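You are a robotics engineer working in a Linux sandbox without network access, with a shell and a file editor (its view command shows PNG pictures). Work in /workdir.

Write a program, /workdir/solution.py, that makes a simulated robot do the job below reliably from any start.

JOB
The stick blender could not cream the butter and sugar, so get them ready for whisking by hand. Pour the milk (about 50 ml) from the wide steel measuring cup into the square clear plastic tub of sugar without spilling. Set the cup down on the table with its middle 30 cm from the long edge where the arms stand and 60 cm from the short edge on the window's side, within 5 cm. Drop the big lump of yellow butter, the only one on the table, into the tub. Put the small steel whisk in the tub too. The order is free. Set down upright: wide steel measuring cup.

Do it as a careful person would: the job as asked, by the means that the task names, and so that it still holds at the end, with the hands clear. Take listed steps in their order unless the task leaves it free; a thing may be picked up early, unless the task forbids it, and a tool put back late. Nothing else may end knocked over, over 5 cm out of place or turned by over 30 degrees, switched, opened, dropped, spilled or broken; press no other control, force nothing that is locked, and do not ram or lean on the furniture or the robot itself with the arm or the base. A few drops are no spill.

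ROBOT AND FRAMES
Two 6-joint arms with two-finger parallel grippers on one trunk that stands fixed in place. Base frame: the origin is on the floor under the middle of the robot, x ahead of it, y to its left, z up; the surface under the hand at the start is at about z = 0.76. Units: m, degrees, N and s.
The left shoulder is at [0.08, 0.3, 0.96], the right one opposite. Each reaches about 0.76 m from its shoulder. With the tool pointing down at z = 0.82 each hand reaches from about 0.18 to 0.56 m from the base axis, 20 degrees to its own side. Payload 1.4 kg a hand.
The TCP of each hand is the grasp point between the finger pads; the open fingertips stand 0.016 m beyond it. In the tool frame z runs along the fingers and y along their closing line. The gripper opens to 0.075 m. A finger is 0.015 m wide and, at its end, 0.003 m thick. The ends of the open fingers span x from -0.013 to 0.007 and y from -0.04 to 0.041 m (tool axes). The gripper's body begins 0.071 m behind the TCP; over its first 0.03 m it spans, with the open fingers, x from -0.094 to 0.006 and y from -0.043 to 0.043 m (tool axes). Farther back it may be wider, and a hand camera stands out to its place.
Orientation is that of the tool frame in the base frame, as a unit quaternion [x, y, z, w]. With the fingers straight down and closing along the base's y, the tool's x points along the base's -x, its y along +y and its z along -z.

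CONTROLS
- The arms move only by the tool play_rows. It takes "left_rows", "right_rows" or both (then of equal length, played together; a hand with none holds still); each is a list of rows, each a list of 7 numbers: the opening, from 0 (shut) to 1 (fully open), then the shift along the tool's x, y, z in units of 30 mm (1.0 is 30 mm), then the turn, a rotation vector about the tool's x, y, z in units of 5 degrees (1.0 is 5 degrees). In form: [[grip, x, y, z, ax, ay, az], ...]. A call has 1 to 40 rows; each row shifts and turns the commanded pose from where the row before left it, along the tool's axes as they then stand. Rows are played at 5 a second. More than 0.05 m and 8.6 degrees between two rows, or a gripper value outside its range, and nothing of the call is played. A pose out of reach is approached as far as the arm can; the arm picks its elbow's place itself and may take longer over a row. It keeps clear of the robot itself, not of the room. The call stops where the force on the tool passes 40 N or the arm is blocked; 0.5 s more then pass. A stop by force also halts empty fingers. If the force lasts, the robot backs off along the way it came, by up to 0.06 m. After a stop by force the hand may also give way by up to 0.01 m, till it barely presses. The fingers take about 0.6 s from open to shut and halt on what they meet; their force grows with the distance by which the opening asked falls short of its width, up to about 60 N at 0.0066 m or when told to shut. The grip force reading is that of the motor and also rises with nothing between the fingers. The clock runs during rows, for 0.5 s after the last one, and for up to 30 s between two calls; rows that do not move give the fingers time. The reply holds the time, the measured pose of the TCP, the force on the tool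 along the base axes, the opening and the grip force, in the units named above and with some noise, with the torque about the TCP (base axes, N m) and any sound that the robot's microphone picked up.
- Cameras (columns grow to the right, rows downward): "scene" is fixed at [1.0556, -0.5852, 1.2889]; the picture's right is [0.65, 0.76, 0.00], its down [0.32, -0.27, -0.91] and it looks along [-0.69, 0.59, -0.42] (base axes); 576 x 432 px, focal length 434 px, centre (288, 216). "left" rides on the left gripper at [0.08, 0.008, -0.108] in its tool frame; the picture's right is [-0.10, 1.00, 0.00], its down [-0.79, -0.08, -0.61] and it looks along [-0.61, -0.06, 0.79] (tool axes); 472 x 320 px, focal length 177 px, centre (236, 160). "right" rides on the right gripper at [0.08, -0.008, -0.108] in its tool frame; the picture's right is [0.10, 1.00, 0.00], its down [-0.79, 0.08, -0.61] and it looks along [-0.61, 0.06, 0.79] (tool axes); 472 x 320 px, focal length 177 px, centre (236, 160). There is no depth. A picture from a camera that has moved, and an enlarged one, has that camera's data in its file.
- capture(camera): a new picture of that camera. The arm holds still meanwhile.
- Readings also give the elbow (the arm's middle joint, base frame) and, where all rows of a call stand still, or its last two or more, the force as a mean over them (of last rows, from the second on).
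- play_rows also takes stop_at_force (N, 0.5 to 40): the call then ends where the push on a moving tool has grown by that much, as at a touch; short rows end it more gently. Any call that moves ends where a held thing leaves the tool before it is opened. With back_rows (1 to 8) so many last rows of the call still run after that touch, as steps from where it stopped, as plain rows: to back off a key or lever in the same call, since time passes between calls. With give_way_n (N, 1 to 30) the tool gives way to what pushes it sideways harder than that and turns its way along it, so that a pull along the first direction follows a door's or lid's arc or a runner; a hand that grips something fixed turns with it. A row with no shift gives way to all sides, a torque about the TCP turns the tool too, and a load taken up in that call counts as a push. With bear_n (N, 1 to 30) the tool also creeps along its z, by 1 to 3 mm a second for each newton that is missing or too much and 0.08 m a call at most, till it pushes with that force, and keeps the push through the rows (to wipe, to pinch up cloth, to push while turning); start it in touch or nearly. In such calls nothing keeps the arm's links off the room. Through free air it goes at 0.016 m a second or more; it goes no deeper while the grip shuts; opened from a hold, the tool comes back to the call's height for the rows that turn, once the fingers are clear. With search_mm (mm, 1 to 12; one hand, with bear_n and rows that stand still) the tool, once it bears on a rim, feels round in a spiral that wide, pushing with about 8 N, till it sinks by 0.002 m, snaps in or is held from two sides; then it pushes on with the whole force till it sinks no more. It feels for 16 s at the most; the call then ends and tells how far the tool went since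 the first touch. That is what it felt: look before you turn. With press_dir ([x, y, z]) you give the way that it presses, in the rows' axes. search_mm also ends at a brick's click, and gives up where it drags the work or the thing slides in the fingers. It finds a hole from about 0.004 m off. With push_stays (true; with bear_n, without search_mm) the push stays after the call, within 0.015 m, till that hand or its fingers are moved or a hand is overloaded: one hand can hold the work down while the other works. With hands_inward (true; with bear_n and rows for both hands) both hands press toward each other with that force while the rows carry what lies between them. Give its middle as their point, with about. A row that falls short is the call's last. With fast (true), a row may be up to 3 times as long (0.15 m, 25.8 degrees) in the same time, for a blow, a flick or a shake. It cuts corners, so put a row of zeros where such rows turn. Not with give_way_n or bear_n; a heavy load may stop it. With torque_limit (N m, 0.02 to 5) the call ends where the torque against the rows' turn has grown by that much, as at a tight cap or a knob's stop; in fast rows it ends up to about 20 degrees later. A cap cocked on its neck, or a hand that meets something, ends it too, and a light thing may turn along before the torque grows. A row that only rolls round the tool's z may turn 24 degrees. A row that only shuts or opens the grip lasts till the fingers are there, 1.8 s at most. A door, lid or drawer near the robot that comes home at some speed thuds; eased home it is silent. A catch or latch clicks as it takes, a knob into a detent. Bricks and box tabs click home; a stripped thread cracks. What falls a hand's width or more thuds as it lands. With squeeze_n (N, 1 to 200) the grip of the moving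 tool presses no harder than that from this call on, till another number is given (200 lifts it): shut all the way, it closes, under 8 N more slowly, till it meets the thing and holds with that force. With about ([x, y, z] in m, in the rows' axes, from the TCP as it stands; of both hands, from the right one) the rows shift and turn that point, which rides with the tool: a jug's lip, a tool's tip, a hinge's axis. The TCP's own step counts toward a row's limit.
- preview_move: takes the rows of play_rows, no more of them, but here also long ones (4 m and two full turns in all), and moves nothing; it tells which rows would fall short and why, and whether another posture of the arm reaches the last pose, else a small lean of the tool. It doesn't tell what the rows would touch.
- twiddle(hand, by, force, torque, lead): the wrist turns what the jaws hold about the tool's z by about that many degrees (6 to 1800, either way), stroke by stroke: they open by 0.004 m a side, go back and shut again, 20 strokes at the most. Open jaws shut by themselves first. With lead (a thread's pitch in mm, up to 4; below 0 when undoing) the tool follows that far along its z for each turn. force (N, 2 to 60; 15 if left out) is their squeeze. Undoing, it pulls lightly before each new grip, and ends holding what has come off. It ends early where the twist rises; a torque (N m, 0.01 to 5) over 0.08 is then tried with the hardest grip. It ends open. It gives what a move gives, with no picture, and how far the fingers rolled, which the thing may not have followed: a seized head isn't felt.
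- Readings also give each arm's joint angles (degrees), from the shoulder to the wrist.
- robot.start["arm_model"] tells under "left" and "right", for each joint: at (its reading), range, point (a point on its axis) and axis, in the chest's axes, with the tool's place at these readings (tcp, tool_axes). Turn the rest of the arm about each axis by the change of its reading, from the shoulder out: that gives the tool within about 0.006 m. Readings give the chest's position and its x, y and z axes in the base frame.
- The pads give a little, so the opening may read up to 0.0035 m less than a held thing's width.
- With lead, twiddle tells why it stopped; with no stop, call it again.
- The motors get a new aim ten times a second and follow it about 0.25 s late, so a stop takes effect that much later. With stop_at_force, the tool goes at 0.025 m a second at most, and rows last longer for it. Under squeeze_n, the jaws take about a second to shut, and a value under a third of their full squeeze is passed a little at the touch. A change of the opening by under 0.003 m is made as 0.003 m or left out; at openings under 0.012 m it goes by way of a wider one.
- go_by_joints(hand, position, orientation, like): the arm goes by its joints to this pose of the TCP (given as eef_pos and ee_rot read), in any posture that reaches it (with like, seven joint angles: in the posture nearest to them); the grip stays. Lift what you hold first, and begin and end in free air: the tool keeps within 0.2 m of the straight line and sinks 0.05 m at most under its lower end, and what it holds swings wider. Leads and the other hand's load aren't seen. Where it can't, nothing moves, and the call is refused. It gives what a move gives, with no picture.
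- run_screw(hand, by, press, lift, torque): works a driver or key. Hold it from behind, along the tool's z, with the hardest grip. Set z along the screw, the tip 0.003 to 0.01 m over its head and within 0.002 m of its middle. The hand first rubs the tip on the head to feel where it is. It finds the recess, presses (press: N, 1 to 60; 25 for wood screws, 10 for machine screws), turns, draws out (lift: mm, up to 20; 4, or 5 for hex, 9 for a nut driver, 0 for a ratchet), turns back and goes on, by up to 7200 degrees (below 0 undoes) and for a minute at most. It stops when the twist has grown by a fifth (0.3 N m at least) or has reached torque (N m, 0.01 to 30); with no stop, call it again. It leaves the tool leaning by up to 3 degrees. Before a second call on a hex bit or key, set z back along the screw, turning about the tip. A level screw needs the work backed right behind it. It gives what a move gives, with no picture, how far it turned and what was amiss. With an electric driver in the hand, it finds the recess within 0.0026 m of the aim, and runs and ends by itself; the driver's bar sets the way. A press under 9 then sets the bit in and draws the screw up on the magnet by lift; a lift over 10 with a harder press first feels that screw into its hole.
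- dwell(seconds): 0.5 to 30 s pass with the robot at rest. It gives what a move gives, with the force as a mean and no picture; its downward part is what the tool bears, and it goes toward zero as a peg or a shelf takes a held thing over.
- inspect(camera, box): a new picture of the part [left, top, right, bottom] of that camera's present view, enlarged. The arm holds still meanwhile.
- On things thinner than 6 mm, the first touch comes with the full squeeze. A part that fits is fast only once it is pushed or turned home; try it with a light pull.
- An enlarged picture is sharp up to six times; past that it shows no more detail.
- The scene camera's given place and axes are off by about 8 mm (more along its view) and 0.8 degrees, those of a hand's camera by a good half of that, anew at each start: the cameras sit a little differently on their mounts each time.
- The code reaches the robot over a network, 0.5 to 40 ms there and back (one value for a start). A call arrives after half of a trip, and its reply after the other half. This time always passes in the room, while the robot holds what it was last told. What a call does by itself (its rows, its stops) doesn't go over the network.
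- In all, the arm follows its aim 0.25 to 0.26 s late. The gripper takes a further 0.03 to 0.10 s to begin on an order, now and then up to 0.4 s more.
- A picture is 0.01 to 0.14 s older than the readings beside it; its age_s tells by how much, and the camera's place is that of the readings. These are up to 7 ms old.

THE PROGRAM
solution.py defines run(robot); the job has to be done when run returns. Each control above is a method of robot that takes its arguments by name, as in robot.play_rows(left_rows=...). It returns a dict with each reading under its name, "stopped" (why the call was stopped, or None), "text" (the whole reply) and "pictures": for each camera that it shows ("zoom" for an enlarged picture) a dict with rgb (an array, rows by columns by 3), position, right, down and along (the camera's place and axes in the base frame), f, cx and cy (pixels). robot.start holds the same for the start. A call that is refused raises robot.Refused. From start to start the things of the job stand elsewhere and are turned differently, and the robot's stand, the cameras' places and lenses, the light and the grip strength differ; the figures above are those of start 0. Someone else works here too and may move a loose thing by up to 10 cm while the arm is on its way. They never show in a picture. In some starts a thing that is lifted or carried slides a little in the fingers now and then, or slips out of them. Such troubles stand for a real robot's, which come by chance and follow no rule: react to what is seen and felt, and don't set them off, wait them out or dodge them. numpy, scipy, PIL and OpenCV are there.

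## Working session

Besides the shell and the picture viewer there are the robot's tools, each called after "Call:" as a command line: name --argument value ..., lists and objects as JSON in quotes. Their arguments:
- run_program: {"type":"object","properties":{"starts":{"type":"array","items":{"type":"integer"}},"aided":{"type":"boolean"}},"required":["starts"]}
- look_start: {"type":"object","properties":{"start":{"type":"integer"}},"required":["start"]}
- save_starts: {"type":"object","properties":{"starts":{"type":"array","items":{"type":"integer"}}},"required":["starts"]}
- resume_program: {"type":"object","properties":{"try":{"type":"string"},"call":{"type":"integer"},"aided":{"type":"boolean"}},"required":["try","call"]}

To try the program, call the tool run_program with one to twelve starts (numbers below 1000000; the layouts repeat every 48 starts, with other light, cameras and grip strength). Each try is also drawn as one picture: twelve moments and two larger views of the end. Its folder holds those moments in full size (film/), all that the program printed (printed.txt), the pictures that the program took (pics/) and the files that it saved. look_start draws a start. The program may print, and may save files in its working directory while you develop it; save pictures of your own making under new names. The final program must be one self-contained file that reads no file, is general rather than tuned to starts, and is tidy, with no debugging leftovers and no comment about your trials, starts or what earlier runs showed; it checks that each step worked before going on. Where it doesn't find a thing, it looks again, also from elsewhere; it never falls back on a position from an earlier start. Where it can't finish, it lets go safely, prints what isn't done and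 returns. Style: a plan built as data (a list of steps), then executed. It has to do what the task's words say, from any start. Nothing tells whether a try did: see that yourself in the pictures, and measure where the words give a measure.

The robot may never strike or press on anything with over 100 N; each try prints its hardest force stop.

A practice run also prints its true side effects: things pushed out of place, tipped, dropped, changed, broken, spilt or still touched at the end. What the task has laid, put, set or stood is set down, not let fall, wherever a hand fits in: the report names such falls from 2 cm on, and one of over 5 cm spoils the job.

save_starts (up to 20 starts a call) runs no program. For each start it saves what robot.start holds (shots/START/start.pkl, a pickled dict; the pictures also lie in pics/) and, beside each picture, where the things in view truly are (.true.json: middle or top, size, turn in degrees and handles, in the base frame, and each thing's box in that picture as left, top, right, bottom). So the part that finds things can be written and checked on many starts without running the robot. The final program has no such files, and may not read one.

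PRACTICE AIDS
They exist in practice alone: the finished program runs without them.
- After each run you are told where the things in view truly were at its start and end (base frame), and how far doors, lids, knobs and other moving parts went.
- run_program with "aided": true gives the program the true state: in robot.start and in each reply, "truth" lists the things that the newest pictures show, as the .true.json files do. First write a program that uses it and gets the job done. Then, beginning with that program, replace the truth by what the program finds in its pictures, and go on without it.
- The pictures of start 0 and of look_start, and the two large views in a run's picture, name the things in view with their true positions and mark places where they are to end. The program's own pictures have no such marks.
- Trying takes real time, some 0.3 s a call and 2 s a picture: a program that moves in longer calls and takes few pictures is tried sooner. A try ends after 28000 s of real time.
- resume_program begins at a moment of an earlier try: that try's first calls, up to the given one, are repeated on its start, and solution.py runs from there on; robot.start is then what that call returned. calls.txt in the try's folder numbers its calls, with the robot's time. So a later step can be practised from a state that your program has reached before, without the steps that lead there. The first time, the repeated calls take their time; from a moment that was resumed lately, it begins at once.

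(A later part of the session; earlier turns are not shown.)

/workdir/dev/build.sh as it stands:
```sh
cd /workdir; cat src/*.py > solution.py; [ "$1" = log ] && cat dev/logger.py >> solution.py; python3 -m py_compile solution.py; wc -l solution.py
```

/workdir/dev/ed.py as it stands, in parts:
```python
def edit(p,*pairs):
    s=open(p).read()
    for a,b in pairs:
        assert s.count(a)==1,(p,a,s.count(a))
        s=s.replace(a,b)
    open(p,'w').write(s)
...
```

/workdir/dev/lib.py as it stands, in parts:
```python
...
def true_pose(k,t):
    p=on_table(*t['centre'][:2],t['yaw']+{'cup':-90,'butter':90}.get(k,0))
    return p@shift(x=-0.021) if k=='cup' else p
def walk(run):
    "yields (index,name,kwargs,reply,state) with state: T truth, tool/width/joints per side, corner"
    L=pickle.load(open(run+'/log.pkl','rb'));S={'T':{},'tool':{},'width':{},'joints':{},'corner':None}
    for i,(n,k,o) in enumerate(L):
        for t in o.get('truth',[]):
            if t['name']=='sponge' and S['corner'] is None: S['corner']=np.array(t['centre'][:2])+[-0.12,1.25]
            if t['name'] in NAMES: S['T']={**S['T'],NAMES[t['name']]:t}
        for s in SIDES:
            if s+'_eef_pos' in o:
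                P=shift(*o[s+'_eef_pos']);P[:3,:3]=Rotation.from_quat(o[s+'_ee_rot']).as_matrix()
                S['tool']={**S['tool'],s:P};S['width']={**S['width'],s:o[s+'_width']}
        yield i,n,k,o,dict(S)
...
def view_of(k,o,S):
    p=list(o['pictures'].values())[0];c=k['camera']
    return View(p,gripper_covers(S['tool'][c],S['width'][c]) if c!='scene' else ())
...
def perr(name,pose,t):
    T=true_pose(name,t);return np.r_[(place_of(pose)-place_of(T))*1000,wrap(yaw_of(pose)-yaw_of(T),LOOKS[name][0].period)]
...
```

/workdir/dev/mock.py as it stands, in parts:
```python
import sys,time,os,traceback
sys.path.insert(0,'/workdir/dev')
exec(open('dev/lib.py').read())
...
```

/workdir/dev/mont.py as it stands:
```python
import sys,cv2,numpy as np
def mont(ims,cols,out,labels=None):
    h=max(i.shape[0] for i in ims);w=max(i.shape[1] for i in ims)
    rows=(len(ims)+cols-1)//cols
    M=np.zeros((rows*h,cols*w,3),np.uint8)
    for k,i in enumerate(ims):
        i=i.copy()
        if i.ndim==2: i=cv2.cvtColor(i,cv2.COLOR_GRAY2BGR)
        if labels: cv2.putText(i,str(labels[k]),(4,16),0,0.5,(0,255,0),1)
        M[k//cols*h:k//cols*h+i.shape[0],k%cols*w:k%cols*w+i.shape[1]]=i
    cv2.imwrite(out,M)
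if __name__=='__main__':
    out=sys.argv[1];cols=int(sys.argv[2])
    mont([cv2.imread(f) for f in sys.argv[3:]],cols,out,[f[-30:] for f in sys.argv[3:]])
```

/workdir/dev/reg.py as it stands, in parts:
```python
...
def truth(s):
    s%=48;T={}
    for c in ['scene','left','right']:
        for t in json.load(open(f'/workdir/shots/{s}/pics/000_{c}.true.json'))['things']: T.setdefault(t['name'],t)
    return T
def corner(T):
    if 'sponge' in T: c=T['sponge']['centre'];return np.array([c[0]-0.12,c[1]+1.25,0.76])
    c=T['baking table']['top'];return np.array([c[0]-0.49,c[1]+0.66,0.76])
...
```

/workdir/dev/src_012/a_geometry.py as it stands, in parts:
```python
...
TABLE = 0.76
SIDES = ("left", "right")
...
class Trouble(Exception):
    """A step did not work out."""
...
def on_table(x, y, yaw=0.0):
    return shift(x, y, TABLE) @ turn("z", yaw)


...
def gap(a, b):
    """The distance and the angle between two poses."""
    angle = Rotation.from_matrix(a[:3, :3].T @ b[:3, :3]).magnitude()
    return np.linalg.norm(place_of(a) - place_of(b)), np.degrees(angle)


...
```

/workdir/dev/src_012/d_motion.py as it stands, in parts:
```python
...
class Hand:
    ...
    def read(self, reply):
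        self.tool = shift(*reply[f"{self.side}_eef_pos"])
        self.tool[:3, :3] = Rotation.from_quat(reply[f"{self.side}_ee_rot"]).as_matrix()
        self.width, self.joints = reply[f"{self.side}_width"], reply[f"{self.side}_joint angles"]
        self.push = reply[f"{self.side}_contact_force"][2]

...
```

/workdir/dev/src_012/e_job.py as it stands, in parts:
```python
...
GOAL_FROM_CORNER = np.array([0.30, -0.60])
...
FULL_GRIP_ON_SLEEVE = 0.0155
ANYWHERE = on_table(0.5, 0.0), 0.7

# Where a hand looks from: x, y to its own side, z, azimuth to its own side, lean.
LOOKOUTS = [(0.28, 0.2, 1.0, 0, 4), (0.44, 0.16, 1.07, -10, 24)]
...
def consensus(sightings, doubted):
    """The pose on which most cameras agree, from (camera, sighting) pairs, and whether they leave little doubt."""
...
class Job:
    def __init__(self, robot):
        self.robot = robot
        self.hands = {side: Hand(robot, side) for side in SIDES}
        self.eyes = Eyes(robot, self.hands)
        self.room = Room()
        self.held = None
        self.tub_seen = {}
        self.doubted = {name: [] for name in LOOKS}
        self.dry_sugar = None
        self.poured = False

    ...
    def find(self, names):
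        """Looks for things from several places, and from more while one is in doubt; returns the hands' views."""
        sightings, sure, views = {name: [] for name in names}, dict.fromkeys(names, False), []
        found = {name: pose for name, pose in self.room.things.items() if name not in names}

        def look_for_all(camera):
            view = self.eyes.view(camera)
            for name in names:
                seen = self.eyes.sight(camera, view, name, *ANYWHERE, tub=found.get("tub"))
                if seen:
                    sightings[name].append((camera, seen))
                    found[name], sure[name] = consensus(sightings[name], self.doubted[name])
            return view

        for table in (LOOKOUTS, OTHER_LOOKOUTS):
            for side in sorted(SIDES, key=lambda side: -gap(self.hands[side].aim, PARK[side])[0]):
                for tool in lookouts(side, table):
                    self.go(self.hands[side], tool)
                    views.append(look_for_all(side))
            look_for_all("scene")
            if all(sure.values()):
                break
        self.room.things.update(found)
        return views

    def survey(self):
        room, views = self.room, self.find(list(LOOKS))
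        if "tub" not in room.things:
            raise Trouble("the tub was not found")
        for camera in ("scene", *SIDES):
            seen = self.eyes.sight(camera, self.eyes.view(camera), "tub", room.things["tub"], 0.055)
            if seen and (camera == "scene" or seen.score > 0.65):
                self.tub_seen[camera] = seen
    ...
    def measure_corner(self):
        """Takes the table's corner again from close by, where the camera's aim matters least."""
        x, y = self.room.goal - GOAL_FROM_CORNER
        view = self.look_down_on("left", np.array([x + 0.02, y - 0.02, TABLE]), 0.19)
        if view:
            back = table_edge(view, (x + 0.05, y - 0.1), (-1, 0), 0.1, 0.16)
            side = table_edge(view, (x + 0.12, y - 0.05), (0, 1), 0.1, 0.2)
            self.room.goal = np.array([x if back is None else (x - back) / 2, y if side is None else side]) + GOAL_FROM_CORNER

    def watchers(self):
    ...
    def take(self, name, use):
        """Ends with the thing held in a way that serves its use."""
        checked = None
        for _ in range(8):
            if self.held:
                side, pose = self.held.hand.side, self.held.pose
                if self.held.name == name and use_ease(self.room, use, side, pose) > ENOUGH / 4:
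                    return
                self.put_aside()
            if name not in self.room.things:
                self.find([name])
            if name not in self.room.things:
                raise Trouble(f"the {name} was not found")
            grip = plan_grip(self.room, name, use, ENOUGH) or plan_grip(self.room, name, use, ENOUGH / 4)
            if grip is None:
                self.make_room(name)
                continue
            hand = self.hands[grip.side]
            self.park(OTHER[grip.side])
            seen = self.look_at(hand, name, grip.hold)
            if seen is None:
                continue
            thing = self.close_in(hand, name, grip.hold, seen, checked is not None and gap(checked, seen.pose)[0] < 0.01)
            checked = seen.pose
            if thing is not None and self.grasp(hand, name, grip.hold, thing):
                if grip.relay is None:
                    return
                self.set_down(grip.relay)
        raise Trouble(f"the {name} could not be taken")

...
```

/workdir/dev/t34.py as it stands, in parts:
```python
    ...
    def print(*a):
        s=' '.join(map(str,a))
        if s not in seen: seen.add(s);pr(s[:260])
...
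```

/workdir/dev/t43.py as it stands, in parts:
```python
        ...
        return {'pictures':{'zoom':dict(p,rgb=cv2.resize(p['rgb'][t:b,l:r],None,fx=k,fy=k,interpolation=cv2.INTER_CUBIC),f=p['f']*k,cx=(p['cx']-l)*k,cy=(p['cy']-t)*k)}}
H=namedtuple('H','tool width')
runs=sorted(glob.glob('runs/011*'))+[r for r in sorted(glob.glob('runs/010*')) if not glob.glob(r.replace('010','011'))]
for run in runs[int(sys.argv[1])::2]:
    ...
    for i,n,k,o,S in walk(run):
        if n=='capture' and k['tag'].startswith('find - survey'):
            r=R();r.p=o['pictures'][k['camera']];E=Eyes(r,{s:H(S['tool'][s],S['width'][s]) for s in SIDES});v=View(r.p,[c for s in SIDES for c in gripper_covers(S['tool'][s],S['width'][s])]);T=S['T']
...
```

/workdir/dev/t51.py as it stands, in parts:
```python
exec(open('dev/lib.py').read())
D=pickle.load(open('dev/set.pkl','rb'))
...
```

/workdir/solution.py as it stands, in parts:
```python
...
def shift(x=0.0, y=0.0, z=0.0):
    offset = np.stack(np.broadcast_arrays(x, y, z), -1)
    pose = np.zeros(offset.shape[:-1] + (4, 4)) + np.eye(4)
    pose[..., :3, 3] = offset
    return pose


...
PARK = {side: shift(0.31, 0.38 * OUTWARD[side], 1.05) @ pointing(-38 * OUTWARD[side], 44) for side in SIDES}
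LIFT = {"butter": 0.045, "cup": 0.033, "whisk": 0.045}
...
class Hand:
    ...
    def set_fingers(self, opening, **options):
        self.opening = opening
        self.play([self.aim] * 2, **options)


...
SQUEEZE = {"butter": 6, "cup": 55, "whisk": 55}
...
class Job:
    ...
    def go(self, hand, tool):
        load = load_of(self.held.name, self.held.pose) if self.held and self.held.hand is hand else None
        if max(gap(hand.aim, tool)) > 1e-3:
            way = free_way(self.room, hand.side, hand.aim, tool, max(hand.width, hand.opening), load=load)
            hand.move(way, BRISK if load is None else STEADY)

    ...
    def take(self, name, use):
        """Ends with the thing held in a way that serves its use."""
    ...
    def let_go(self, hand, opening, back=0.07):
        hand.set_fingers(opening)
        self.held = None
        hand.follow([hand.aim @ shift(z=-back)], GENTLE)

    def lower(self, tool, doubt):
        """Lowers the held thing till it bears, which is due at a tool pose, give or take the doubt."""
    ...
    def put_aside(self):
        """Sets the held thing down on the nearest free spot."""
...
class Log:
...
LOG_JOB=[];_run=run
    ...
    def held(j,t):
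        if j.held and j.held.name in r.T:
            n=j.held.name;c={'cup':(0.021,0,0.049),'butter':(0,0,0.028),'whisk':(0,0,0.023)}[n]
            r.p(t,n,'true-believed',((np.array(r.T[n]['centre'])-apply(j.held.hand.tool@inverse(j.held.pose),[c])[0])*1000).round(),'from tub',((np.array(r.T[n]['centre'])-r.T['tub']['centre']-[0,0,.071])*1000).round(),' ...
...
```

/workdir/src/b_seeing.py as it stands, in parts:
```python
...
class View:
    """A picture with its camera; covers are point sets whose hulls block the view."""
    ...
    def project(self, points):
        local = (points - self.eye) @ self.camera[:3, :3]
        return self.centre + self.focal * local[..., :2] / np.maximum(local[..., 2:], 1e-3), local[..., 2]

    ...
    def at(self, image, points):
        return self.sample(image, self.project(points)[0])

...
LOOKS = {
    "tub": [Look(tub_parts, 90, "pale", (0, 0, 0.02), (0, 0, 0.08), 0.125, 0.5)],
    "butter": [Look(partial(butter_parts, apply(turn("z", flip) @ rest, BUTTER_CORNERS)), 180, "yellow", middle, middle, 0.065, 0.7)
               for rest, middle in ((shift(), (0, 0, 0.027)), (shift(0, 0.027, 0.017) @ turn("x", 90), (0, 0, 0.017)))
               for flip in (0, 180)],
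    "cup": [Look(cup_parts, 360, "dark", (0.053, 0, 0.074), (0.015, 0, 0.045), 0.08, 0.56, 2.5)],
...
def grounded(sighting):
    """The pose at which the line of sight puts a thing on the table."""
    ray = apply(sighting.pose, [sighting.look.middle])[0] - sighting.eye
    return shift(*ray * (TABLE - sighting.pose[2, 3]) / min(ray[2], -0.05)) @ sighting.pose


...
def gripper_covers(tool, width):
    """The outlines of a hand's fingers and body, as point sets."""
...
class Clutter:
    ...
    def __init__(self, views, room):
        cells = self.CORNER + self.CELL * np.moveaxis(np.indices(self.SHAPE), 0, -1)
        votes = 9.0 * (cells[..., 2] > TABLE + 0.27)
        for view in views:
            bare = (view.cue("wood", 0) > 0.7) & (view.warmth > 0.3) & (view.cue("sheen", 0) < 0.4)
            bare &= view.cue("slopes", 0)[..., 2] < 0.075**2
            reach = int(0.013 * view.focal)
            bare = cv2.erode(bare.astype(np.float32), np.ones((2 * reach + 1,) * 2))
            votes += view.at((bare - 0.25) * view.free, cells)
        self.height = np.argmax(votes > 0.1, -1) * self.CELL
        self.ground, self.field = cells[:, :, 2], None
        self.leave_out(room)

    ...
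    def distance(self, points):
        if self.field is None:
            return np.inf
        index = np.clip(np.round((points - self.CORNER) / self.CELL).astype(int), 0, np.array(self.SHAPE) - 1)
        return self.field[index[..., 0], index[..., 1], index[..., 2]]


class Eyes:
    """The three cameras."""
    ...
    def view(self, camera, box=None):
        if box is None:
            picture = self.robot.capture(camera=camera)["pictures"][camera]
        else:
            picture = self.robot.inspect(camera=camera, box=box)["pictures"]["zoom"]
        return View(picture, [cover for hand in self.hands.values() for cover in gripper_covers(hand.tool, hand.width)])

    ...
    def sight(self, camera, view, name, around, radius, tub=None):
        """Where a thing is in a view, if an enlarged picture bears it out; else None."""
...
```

```bash
cd /workdir; cat > dev/t52.py <<'E'
# offline survey: enlarged pictures are cut from the captures
exec(open('dev/lib.py').read())
import os
class R:
    def inspect(s,camera,box):
        p=s.p;l,t,r,b=box;H,W=p['rgb'].shape[:2];k=min(W/(r-l),H/(b-t))
        return {'pictures':{'zoom':dict(p,rgb=cv2.resize(p['rgb'][t:b,l:r],None,fx=k,fy=k,interpolation=cv2.INTER_CUBIC),f=p['f']*k,cx=(p['cx']-l)*k,cy=(p['cy']-t)*k)}}
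H=namedtuple('H','tool width')
runs=sorted(glob.glob('runs/01[12]*'))+[r for r in sorted(glob.glob('runs/010*')) if not glob.glob(r.replace('010','011'))]
runs=[r for r in runs if os.path.exists(r+'/log.pkl')]
for run in runs[int(sys.argv[1])::2]:
    sg={n:[] for n in LOOKS};found={};sure={};out={n:[] for n in LOOKS}
    for i,n,k,o,S in walk(run):
        if n=='capture' and k['tag'].startswith('find - survey'):
            r=R();r.p=o['pictures'][k['camera']];E=Eyes(r,{s:H(S['tool'][s],S['width'][s]) for s in SIDES});v=View(r.p,[c for s in SIDES for c in gripper_covers(S['tool'][s],S['width'][s])]);T=S['T']
            for nm in sys.argv[2:]:
                seen=E.sight(k['camera'],v,nm,*ANYWHERE,tub=found.get('tub'))
                if seen:
                    sg[nm].append((k['camera'],seen));found[nm],sure[nm]=consensus(sg[nm],[])
                    out[nm].append(('' if gap(grounded(seen),true_pose(nm,T[nm]))[0]<.11 else 'X')+f'{seen.score*100:.0f}')
    print(run[5:],*[f"| {nm} {' '.join(out[nm])} {perr(nm,found[nm],T[nm]).round().astype(int)[[0,1,3]] if nm in found else None}{'' if sure.get(nm) else ' UNSURE'}" for nm in sys.argv[2:]],flush=True)
E
export OMP_NUM_THREADS=1 OPENBLAS_NUM_THREADS=1; time (python3 dev/t52.py 0 tub cup whisk > /tmp/o1 & python3 dev/t52.py 1 tub cup whisk > /tmp/o2; wait); cat /tmp/o1 /tmp/o2 | cut -c1-220
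```

```text
011_start10 | tub 69 85 59 88 91 83 79 [0 2 3] | cup 91 82 85 X66 89 82 [ 0 -2  5] | whisk X61 74 69 [-9  7 -3] UNSURE
011_start12 | tub X68 88 74 X51 92 61 71 [ 2 -4 -6] | cup 79 84 86 88 87 82 [10 -3 -4] | whisk 69 72 76 72 X56 X66 [  4 -15   0]
011_start14 | tub 82 83 67 76 91 85 68 [-4 -9  3] | cup 91 63 88 86 77 86 82 [-6 -3  0] | whisk 74 [-4 13 -1] UNSURE
011_start2 | tub X67 78 X65 X54 86 84 [-20  -6  -1] | cup 76 83 78 65 89 94 [-15  -6  -1] | whisk X55 73 84 73 70 67 83 [-18  -9   2]
011_start4 | tub 88 56 X58 85 71 68 [ 0 -9  2] | cup 95 X56 94 65 75 82 [-3 -3 -3] | whisk 86 81 79 72 76 [-2  1 -1]
011_start8 | tub X58 86 X60 82 91 83 [  3 -13  -4] | cup 82 89 87 82 81 101 [-2 -9  7] | whisk X65 X66 67 [-23  28 170] UNSURE
012_start16 | tub X53 84 X53 X52 82 70 [ 0 -8 -2] | cup 95 94 93 [ -2 -12  -7] | whisk X56 84 76 78 79 82 [ 17 -23   0]
012_start19 | tub X59 87 78 66 73 X61 83 76 63 X53 X60 82 86 88 80 83 [ 0 -1  3] | cup 90 89 91 86 79 X68 80 91 82 78 88 92 89 X68 [-3 10  4] | whisk 74 X65 X58 X66 X59 X62 80 [3 5 2]
012_start21 | tub X69 90 71 X60 85 X58 88 [-6 11  4] | cup 78 84 X64 83 89 85 79 [-12   9   0] | whisk 62 79 92 74 72 76 [ 2 16  5]
012_start23 | tub X64 80 X66 78 82 [11 11 -4] | cup 81 72 94 79 90 [-2  9  4] | whisk 76 69 X73 X65 X67 65 [15  6 -4]
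012_start25 | tub 63 90 68 X55 85 X58 78 [ 1 -8 -5] | cup 92 X58 87 85 90 86 [3 5 5] | whisk 74 77 73 62 [-16 -10  -5]
010_start17 | tub X62 87 72 X51 88 X59 94 [3 0 1] | cup 81 86 79 83 94 88 77 [ 2  4 -2] | whisk 75 X65 57 68 [2 5 1]
010_start3 | tub X61 85 72 70 91 X56 79 [9 6 0] | cup 76 67 83 94 77 [ 6  9 -4] | whisk 72 90 71 76 [7 3 0]
010_start7 | tub X61 80 X56 X56 95 67 89 [16  2 -3] | cup 72 85 87 93 74 [ 9 11 -3] | whisk X55 77 74 63 66 79 [17  2  6]
011_start11 | tub 83 86 78 71 81 65 86 [16 -3  0] | cup 86 82 92 83 93 [ 16 -15   2] | whisk 77 X64 65 65 [14 -2  3]
011_start13 | tub X63 82 X61 90 66 77 [ 9  0 -1] | cup 83 74 90 74 93 [9 6 0] | whisk 77 71 X67 78 [ 9  2 -3]
011_start15 | tub X57 80 X54 X54 85 90 [16 -7  2] | cup 76 76 63 72 77 [11 -7 -7] | whisk 77 69 X64 72 [11 -9 -3]
011_start29 | tub X66 87 74 81 85 [-3 -5 -5] | cup 81 87 77 89 87 76 93 [-5  2 -1] | whisk 82 88 88 [-2  5  0]
011_start5 | tub X58 87 X63 84 X58 [ 8 -5 -3] | cup 81 82 82 80 91 91 86 [ 7  0 -4] | whisk X55 76 81 65 [ 3 -2 -1]
011_start9 | tub X59 86 X54 X52 90 72 93 [ 6  4 -2] | cup 94 86 85 79 97 [-1  0  3] | whisk 78 73 [14 -7  7]
012_start18 | tub X64 84 X57 X54 80 57 78 [22 -9  4] | cup 90 X56 88 89 76 77 [ 7 -8  1] | whisk 79 78 74 73 67 81 [21  1  5]
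012_start20 | tub X57 92 70 X51 87 87 [-2 -1 -1] | cup 85 88 75 92 79 80 [-1 -3 -3] | whisk 79 55 77 [-2 -2  1]
012_start22 | tub X50 87 59 X54 84 X56 78 81 65 72 59 82 78 76 X56 78 [-10   3   2] | cup 82 83 92 84 85 84 85 94 93 92 X61 90 X62 63 84 [-8  1 -1] | whisk X58 73 X62 79 X56 X65 60 72 [-11   1  -1]
012_start24 | tub X67 88 X71 X56 88 X66 77 [-5  7  2] | cup 78 80 73 84 90 69 [ 2 12 -6] | whisk 74 62 X66 69 X58 [ 2 14 -1]
010_start1 | tub X60 80 X56 93 73 91 [10  0 -1] | cup 87 89 85 94 91 89 93 [ 6 -1 -2] | whisk 90 X60 64 [18 12  1]
010_start28 | tub 72 90 76 83 88 69 90 [-7 10  3] | cup 89 92 81 65 67 75 94 [-9  9  5] | whisk X55 78 78 X57 74 [ 8 13  2]
010_start6 | tub X51 92 X53 X56 85 X54 76 [ 7 -9 -4] | cup 79 82 86 87 90 [11  8  2] | whisk 72 76 84 71 80 [ -2  -4 -14]
real	2m51.566s
user	5m26.278s
sys	0m2.198s
```

```bash
cd /workdir; grep -h GOAL runs/01[012]_*/dev.txt /dev/null | wc -l; for r in runs/01[012]_*; do echo $r $(grep -s GOAL $r/dev.txt | sed 's/.*err//') $(grep -s "END" $r/dev.txt | sed 's/.*END//;s/tilt.*//'); done; cat > dev/t53.py <<'E'
exec(open('dev/lib.py').read())
D=[d for d in pickle.load(open('dev/set.pkl','rb')) if d['kind']=='corner']
ims=[];lab=[]
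for d in D:
    if d['run'] in('012_start18','012_start23','012_start19','012_start16','012_start20','011_start4'):
        v=View(d['pic'],d['covers']);im=cv2.resize(d['pic']['rgb'][...,::-1],None,fx=1.3,fy=1.3);c=np.r_[d['corner'],TABLE]
        for p in [c+[t,0,0] for t in np.arange(0,.4,.02)]+[c-[0,t,0] for t in np.arange(0,.4,.02)]:
            cv2.circle(im,tuple((v.project(p)[0]*1.3).astype(int).tolist()),2,(0,255,0),-1)
        ims.append(im);lab.append(f"{d['run']} eye-corner {(v.eye-c)*1000}")
mont(ims,3,'v/a.png',lab)
E
python3 dev/t53.py
```

```text
70
runs/010_start1 [16. 16.] [16. 19.] cup-goal [22. 5.] axis [38. 18.]
runs/010_start10 [-1. -5.] [-1. 6.] cup-goal [-10. 3.] axis [11. 7.]
runs/010_start12 [10. 45.] [10. 23.] cup-goal [10. 19.] axis [30. 12.]
runs/010_start17 [ 3. 10.] [3. 9.] cup-goal [-19. -8.] axis [-6. 8.]
runs/010_start2 [-13. 5.] [-13. 2.] cup-goal [-17. -5.] axis [-0. 8.]
runs/010_start28 [-6. -3.] [-6. 1.] cup-goal [-16. 0.] axis [ 3. 10.]
runs/010_start29 [ 2. 16.] [ 2. 15.] cup-goal [ 9. 10.] axis [22. 26.]
runs/010_start3 [4. 2.] [4. 7.] cup-goal [-2. 12.] axis [16. 1.]
runs/010_start4 [-2. 8.] [-2. 9.] cup-goal [-4. 4.] axis [12. 17.]
runs/010_start6 [-4. 41.] [-4. 28.] cup-goal [-0. 22.] axis [16. 35.]
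runs/010_start7 [ 3. 19.] [3. 1.] cup-goal [ 3. -13.] axis [20. -0.]
runs/010_start9 [ 8. 13.] [ 8. 17.] cup-goal [-16. 5.] axis [ 3. 15.]
runs/011_start10 [-2. -5.] [-2. 5.] cup-goal [-6. 4.] axis [15. 8.]
runs/011_start11 [ 5. -9.] [ 5. 11.] cup-goal [-9. -8.] axis [7. 6.]
runs/011_start12 [10. 41.] [10. 20.] cup-goal [-22. -20.] axis [-6. -6.]
runs/011_start13 [-2. -4.] [-2. 7.] cup-goal [ 2. -1.] axis [19. 12.]
runs/011_start14 [-9. 9.] [-9. 17.] cup-goal [-8. 26.] axis [ 9. 39.]
runs/011_start15 [12. 6.] [12. 16.] cup-goal [ 2. -12.] axis [17. 2.]
runs/011_start2 [-13. 11.] [-13. 2.] cup-goal [-23. -6.] axis [-7. 7.]
runs/011_start29 [ 2. 22.] [ 2. 22.] cup-goal [-10. -3.] axis [ 3. 13.]
runs/011_start4 [-2. 6.] [-2. 10.] cup-goal [-6. 9.] axis [11. 22.]
runs/011_start5 [-2. -3.] [-2. 9.] cup-goal [-6. -1.] axis [10. 13.]
runs/011_start8 [ 4. 17.] [ 4. 16.] cup-goal [-3. 3.] axis [13. 16.]
runs/011_start9 [ 9. 13.] [ 9. 16.] cup-goal [-1. 7.] axis [17. 17.]
runs/012_start14
runs/012_start16 [ -1. -20.] [-1. 9.] cup-goal [-2. 12.] axis [14. 26.]
runs/012_start18 [16. 71.] [16. 44.] cup-goal [ 3. 46.] axis [24. 48.]
runs/012_start19 [10. 44.] [10. 10.] cup-goal [6. 1.] axis [22. 14.]
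runs/012_start20 [-6. 7.] [-6. 2.] cup-goal [-16. 6.] axis [ 3. -4.]
runs/012_start21 [ -1. -16.] [-1. -6.] cup-goal [ -6. -16.] axis [10. -3.]
runs/012_start22 [-1. 6.] [ 1. -2.] cup-goal [-1. -6.] axis [12. 11.]
runs/012_start23 [ -7. -42.] [ 6. -15.] cup-goal [ -3. -36.] axis [ 15. -25.]
runs/012_start24 [-2. 25.] [-2. 10.] cup-goal [-13. -4.] axis [5. 6.]
runs/012_start25 [ 0. 31.] [ 0. 19.] cup-goal [ 3. 19.] axis [19. 32.]
runs/012_start26 [ 0. 47.] [ 0. 19.]
runs/012_start27 [ 4. 16.] [ 4. 10.]
```

View /workdir/v/a.png

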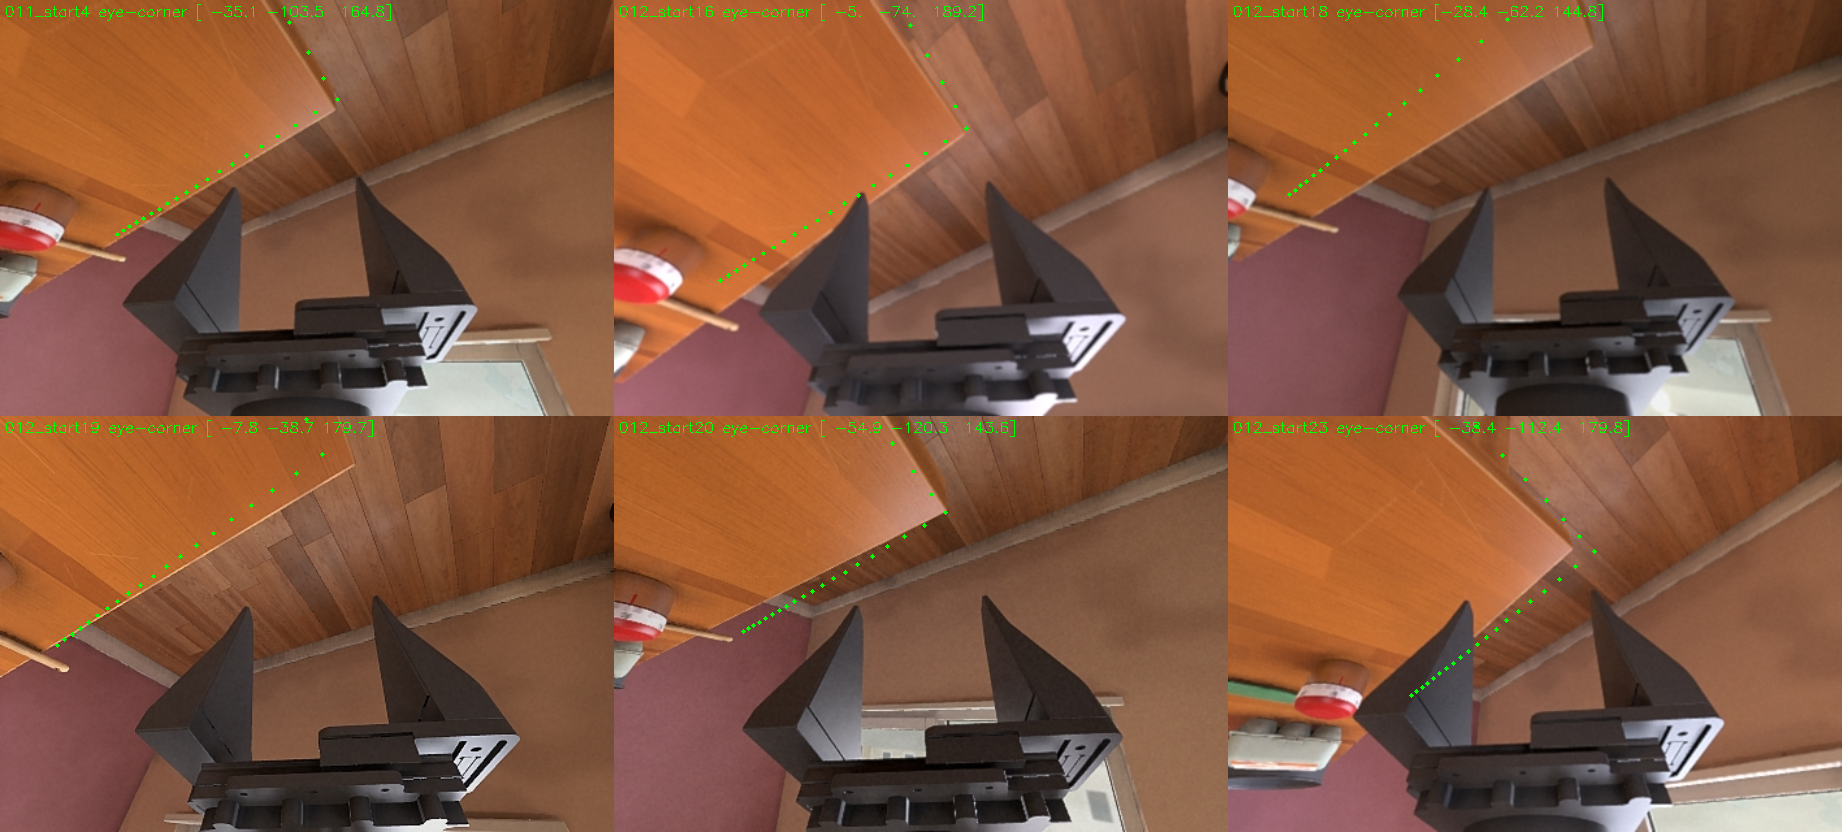

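```bash
cd /workdir; cat > /tmp/e2.py <<'E'
import sys;sys.path.insert(0,'/workdir/dev')
from ed import *
p='/workdir/src/e_job.py'
edit(p,
('''        """Takes the table's corner again from close by, where the camera's aim matters least."""
''','''        """Takes the table's corner again from close by; what a wrong aim of the camera adds shrinks with the distance."""
'''),
('''            self.room.goal = np.array([x if back is None else (x - back) / 2, y if side is None else side]) + GOAL_FROM_CORNER
''','''            corner = [x if back is None else (x - back) / 2, y if side is None else side + (side - y) / 3]
            self.room.goal = corner + GOAL_FROM_CORNER
'''),
('''                    found[name], sure[name] = consensus(sightings[name], self.doubted[name])
            return view
''','''                    found[name], sure[name] = consensus(sightings[name], self.doubted[name])
            view.cached.clear()
            return view
'''),
('''        self.room.things.update(found)
        return views
''','''        self.room.things.update(found)
        return views

    def find_again(self, name):
        self.searches[name] += 1
        if self.searches[name] <= MOST_SEARCHES:
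            self.find([name])
        if self.searches[name] > MOST_SEARCHES or name not in self.room.things:
            raise Trouble(f"the {name} was not found where a hand can take it")
'''),
('''                self.find([name])
            if name not in self.room.things:
                raise Trouble(f"the {name} was not found")
''','''                self.find_again(name)
'''),
('''        self.find([name])
        if gap(before''','''        self.find_again(name)
        if gap(before'''),
('''        self.dry_sugar = None
''','''        self.searches = dict.fromkeys(LOOKS, 0)
        self.dry_sugar = None
'''),
('''ANYWHERE = on_table(0.5, 0.0), 0.7
''','''ANYWHERE = on_table(0.5, 0.0), 0.7
MOST_SEARCHES = 5
'''))
p='/workdir/src/b_seeing.py'
edit(p,('''        votes = 9.0 * (cells[..., 2] > TABLE + 0.27)
''','''        votes = np.where(cells[..., 2] > TABLE + 0.27, 9, 0).astype(np.float32)
'''),
('''            votes += view.at((bare - 0.25) * view.free, cells)
''','''            evidence = (bare - 0.25) * view.free
            votes += [view.at(evidence, slab) for slab in cells]
            view.cached.clear()
'''),
('self.ground, self.field = cells[:, :, 2], None','self.ground, self.field = cells[:, :, 2].copy(), None'))
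E
python3 /tmp/e2.py; sh dev/build.sh; cat dev/mockall.sh; ls dev | tr '\n' ' '; sed -n 1,80p dev/mock.py | cut -c1-200; ls shots/0/pics; python3 -c "
import json
for s in range(8):
    t=json.load(open(f'shots/{s}/pics/000_scene.true.json'));t=t if isinstance(t,list) else list(t.values())[0]
    print(s,[(x['name'][:6],x['centre']) for x in t if x['name'] in('butter piece','sponge','clear plastic tub')])"
```

```text
1576 solution.py
cd /workdir; export OMP_NUM_THREADS=1 OPENBLAS_NUM_THREADS=1
(python3 dev/mock.py 'range(0,36)' $1 > v/m0.txt 2>&1 &  python3 dev/mock.py 'range(0,36)' $2 > v/m1.txt 2>&1; wait); cat v/m0.txt v/m1.txt | sed 's/"All done."/OK/; s/butter/b/g; s/whisk/w/g; s/"[^"]*tub has been moved"/TM/g' | grep '"\|UNREACH\|Error' | cut -c1-330 | head -6; cat v/m0.txt v/m1.txt | grep -c 'All done'
base.py build.sh butter.pkl bv14.pkl bv24.pkl bv8.pkl calls.py e1.py e2.py ed.py job1.py kin.py lib.py logger.py map0.pkl map1.pkl map2.py mkset.py mock.py mockall.sh mont.py ov.py rect.py reg.py reg2.py regall.py set.pkl show.py src_012 t10.py t11.py t12.py t13.py t14.py t15.py t16.py t17.py t18.py t19.py t20.py t21.py t22.py t23.py t24.py t30.py t31.py t32.pkl t32.py t33.py t34.py t35.py t36.py t37.py t37_0.pkl t37_1.pkl t38.py t39.py t40.py t41.py t42.py t43.py t44.py t45.py t46.py t47.py t48.py t49.py t50.py t51.py t52.py t53.py t7.py t8.py t9.py tab.py tplan.py tri.py tri2.py z12.pkl import sys,time,os,traceback
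sys.path.insert(0,'/workdir/dev')
exec(open('dev/lib.py').read())
from reg import truth,corner
def real_clutter(run):
    vs=[];
    for i,n,k,o,S in walk(run):
        if n=='capture' and k['camera']!='scene' and re.match(r'(find|survey)',k['tag']):
            vs.append(View(o['pictures'][k['camera']],[c for s in SIDES for c in gripper_covers(S['tool'][s],S['width'][s])]));last=S
    r=Room();r.edge=last['corner'][0];r.things={k:true_pose(k,t) for k,t in last['T'].items()}
    return Clutter(vs,r),last['corner']
CL,CC=real_clutter(os.environ.get('CL','runs/008_start0'))
class Shifted:
    def __init__(s,c): s.d=np.r_[CC-c[:2],0]
    def distance(s,p): return CL.distance(p+s.d)
    def leave_out(s,r): return False
class Fake:
    class Refused(Exception): pass
    def __init__(s,st,seed,disturb):
        T=truth(st);s.c=corner(T);s.rng=np.random.default_rng(seed)
        s.things={NAMES[n]:true_pose(NAMES[n],t) for n,t in T.items() if n in NAMES}
        s.tool={sd:shift(.398,.302*OUTWARD[sd],.885)@pointing(0,0) for sd in SIDES};s.w={sd:.075 for sd in SIDES};s.held={};s.t=0;s.log=[];s.disturb=disturb
        s.start=s.reply()
    def reply(s,stopped=None):
        o={'stopped':stopped}
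        for sd in SIDES:
            o[sd+'_eef_pos']=place_of(s.tool[sd]).tolist();o[sd+'_ee_rot']=Rotation.from_matrix(s.tool[sd][:3,:3]).as_quat().tolist();o[sd+'_width']=s.w[sd];o[sd+'_joint angles']=[0]*7;o[sd+'_contact_
        return o
    def play_rows(s,left_rows=None,right_rows=None,**k):
        sd='left' if left_rows else 'right';rows=left_rows or right_rows;assert len(rows)<=40
        for r in rows:
            assert np.linalg.norm(r[1:4])*.03<=.05 and np.linalg.norm(r[4:])*5<=8.6,r
            P=shift(*np.array(r[1:4])*.03);P[:3,:3]=Rotation.from_rotvec(np.array(r[4:])*5,degrees=True).as_matrix();n=s.tool[sd]@P;s.t+=.2
            if joints_for(sd,n)[1]<-3: s.log.append('UNREACH');return s.reply('out of reach')
            if 'stop_at_force' in k and sd in s.held and (n@inverse(s.held[sd][1]))[2,3]<TABLE-.002 and s.held[sd][0]=='cup': return s.reply('force')
            s.tool[sd]=n
            if sd in s.held: s.things[s.held[sd][0]]=n@inverse(s.held[sd][1])
        g=rows[-1][0]*.075;s.t+=.5
        if g==0 and sd not in s.held:
            s.w[sd]=0
            for nm in('butter','cup','whisk'):
                b=apply(s.things[nm],BALLS[nm][:,:3]);d=np.linalg.norm(b-place_of(s.tool[sd]),axis=1)
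                if d.min()<.022: s.held[sd]=(nm,inverse(s.things[nm])@s.tool[sd]);s.w[sd]={'butter':.034,'whisk':.014}.get(nm,.0164 if d.argmin()>11 else .058)
        elif g>0:
            s.w[sd]=g
            if sd in s.held:
                nm=s.held.pop(sd)[0];P=s.things[nm]
                if gap(on_table(*place_of(P)[:2]),s.things['tub'])[0]<.06: s.things[nm]=shift(9,9,0);s.log.append(nm+' in')
                else: s.things[nm]=on_table(*place_of(P)[:2],yaw_of(P));s.log.append(f'{nm} down')
        return s.reply()
    def go_by_joints(s,**k): return s.reply()
    def dwell(s,seconds): s.t+=seconds;return s.reply()
    def maybe_move(s,nm,p):
        if s.disturb and s.rng.random()<p:
            for _ in range(50):
                a=s.rng.uniform(0,6.28);P=shift(*s.rng.uniform(.04,.1)*np.array([np.cos(a),np.sin(a)]))@s.things[nm]@turn('z',s.rng.uniform(-20,20))
                r=Room();r.things={k:v for k,v in s.things.items() if k!=nm};r.clutter=Shifted(s.c);B=BALLS.get(nm,np.array([[0,0,.07,.075]]));c=apply(P,B[:,:3])
                if (r.distance(c)-B[:,3]).min()>.025 and (c[:,0]-B[:,3]).min()>s.c[0]+.01: s.things[nm]=P;s.log.append('MOVED '+nm);return
class FV:
    def __init__(s,e): s.eye=e
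def ev(me,camera,box=None):
    me.robot.t+=.3
    return FV(np.array([1.05,-.58,1.29]) if camera=='scene' else apply(me.hands[camera].tool,[CAMERA_IN_TOOL])[0])
def es(me,camera,view,name,around,radius,tub=None):
    R=me.robot;P=R.things[name]
    if gap(P,around)[0]>radius: return None
    return Sighting(shift(*R.rng.normal(0,.003,2))@P@turn('z',R.rng.normal(0,2)),.9,view.eye,LOOKS[name][0])
Eyes.view=ev;Eyes.sight=es
def search(view,look,around,radius,swing=180,count=4):
    name=[n for n in LOOKS if any(look is l for l in LOOKS[n])][0];P=F.things[name]
    return [Sighting(P,.9,view.eye,look)] if gap(P,around)[0]<radius+.012 else []
def table_edge(view,inside,outward,span,length): return -F.c[0] if outward[0] else F.c[1]
Clutter=lambda v,r:Shifted(F.c)
Job.butter_is_in_tub=lambda j:'butter in' in F.log
Job.whisk_is_in_tub=lambda j:'whisk in' in F.log
Job.sugar_whiteness=lambda j:{'scene':1+j.poured}
PLAN[:]=[st._replace(check=getattr(Job,st.check.__name__)) for st in PLAN]
_ci=Job.close_in
def ci(j,hand,name,*a): F.maybe_move(name,.2);return _ci(j,hand,name,*a)
Job.close_in=ci
000_left.json
000_left.png
000_left.true.json
000_right.json
000_right.png
000_right.true.json
000_scene.json
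000_scene.png
000_scene.true.jsonTraceback (most recent call last):
  File "<string>", line 5, in <module>
    print(s,[(x['name'][:6],x['centre']) for x in t if x['name'] in('butter piece','sponge','clear plastic tub')])
                                                  ^
TypeError: 'float' object is not iterable
```

```bash
cd /workdir; cat > dev/exp1.py <<'E'


# ======== experiment: what breaks the butter?
def _run(robot):
    job=Job(robot);LOG_JOB.append(job);T=dict(robot.T)
    job.room.things={k:true_pose(k,t) for k,t in T.items()};job.room.edge=robot.corner[0];job.room.goal=robot.corner+GOAL_FROM_CORNER
    key=min(TABLE_,key=lambda k:np.linalg.norm(np.subtract(k,T['tub']['centre'][:2])));mode=TABLE_[key];print('mode',mode)
    for side in SIDES: job.go(job.hands[side],PARK[side])
    if mode=='cup':
        job.take('cup','pour');print('held',job.held.hand.width);job.put_aside();return
    stages,cycles=mode;SQUEEZE['butter']=stages[0]
    job.take('butter',None);name,hand,pose,opening=job.held
    job.lower(shift(z=-LIFT['butter'])@hand.tool,0.008);job.held=None
    out=[]
    for _ in range(cycles):
        hand.set_fingers(opening)
        for n in stages:
            hand.set_fingers(0,squeeze_n=n);o=robot.L[-1][2];out.append(f"{n}:{hand.width*1000:.1f}/{o[hand.side+'_grasp_force']}")
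    print(*out);print([(k,o[hand.side+'_grasp_force']) for n,kw,o in robot.L for k in [kw.get('squeeze_n')] if k][:2])
    job.let_go(hand,opening)
E
python3 - <<'E'
import sys;sys.path.insert(0,'/workdir/dev')
from reg import truth
M={0:((6,),7),1:((6,),7),2:((3,6),5),3:((4,),7),4:((10,),1),5:((14,),1),8:((20,),1),19:((2,5),5),18:'cup',23:'cup'}
D={tuple(truth(s)['clear plastic tub']['centre'][:2]):m for s,m in M.items()}
open('/workdir/dev/exp1.py','a').write(f'TABLE_={D}\n');print(D)
E
sh dev/build.sh log; cat dev/exp1.py >> solution.py; python3 -m py_compile solution.py
```

```text
{(0.621, -0.011): ((6,), 7), (0.597, -0.046): ((6,), 7), (0.659, -0.015): ((3, 6), 5), (0.54, -0.076): ((4,), 7), (0.644, -0.129): ((10,), 1), (0.648, -0.109): ((14,), 1), (0.539, -0.11): ((20,), 1), (0.589, -0.244): ((2, 5), 5), (0.646, 0.006): 'cup', (0.652, -0.175): 'cup'}
1651 solution.py
```

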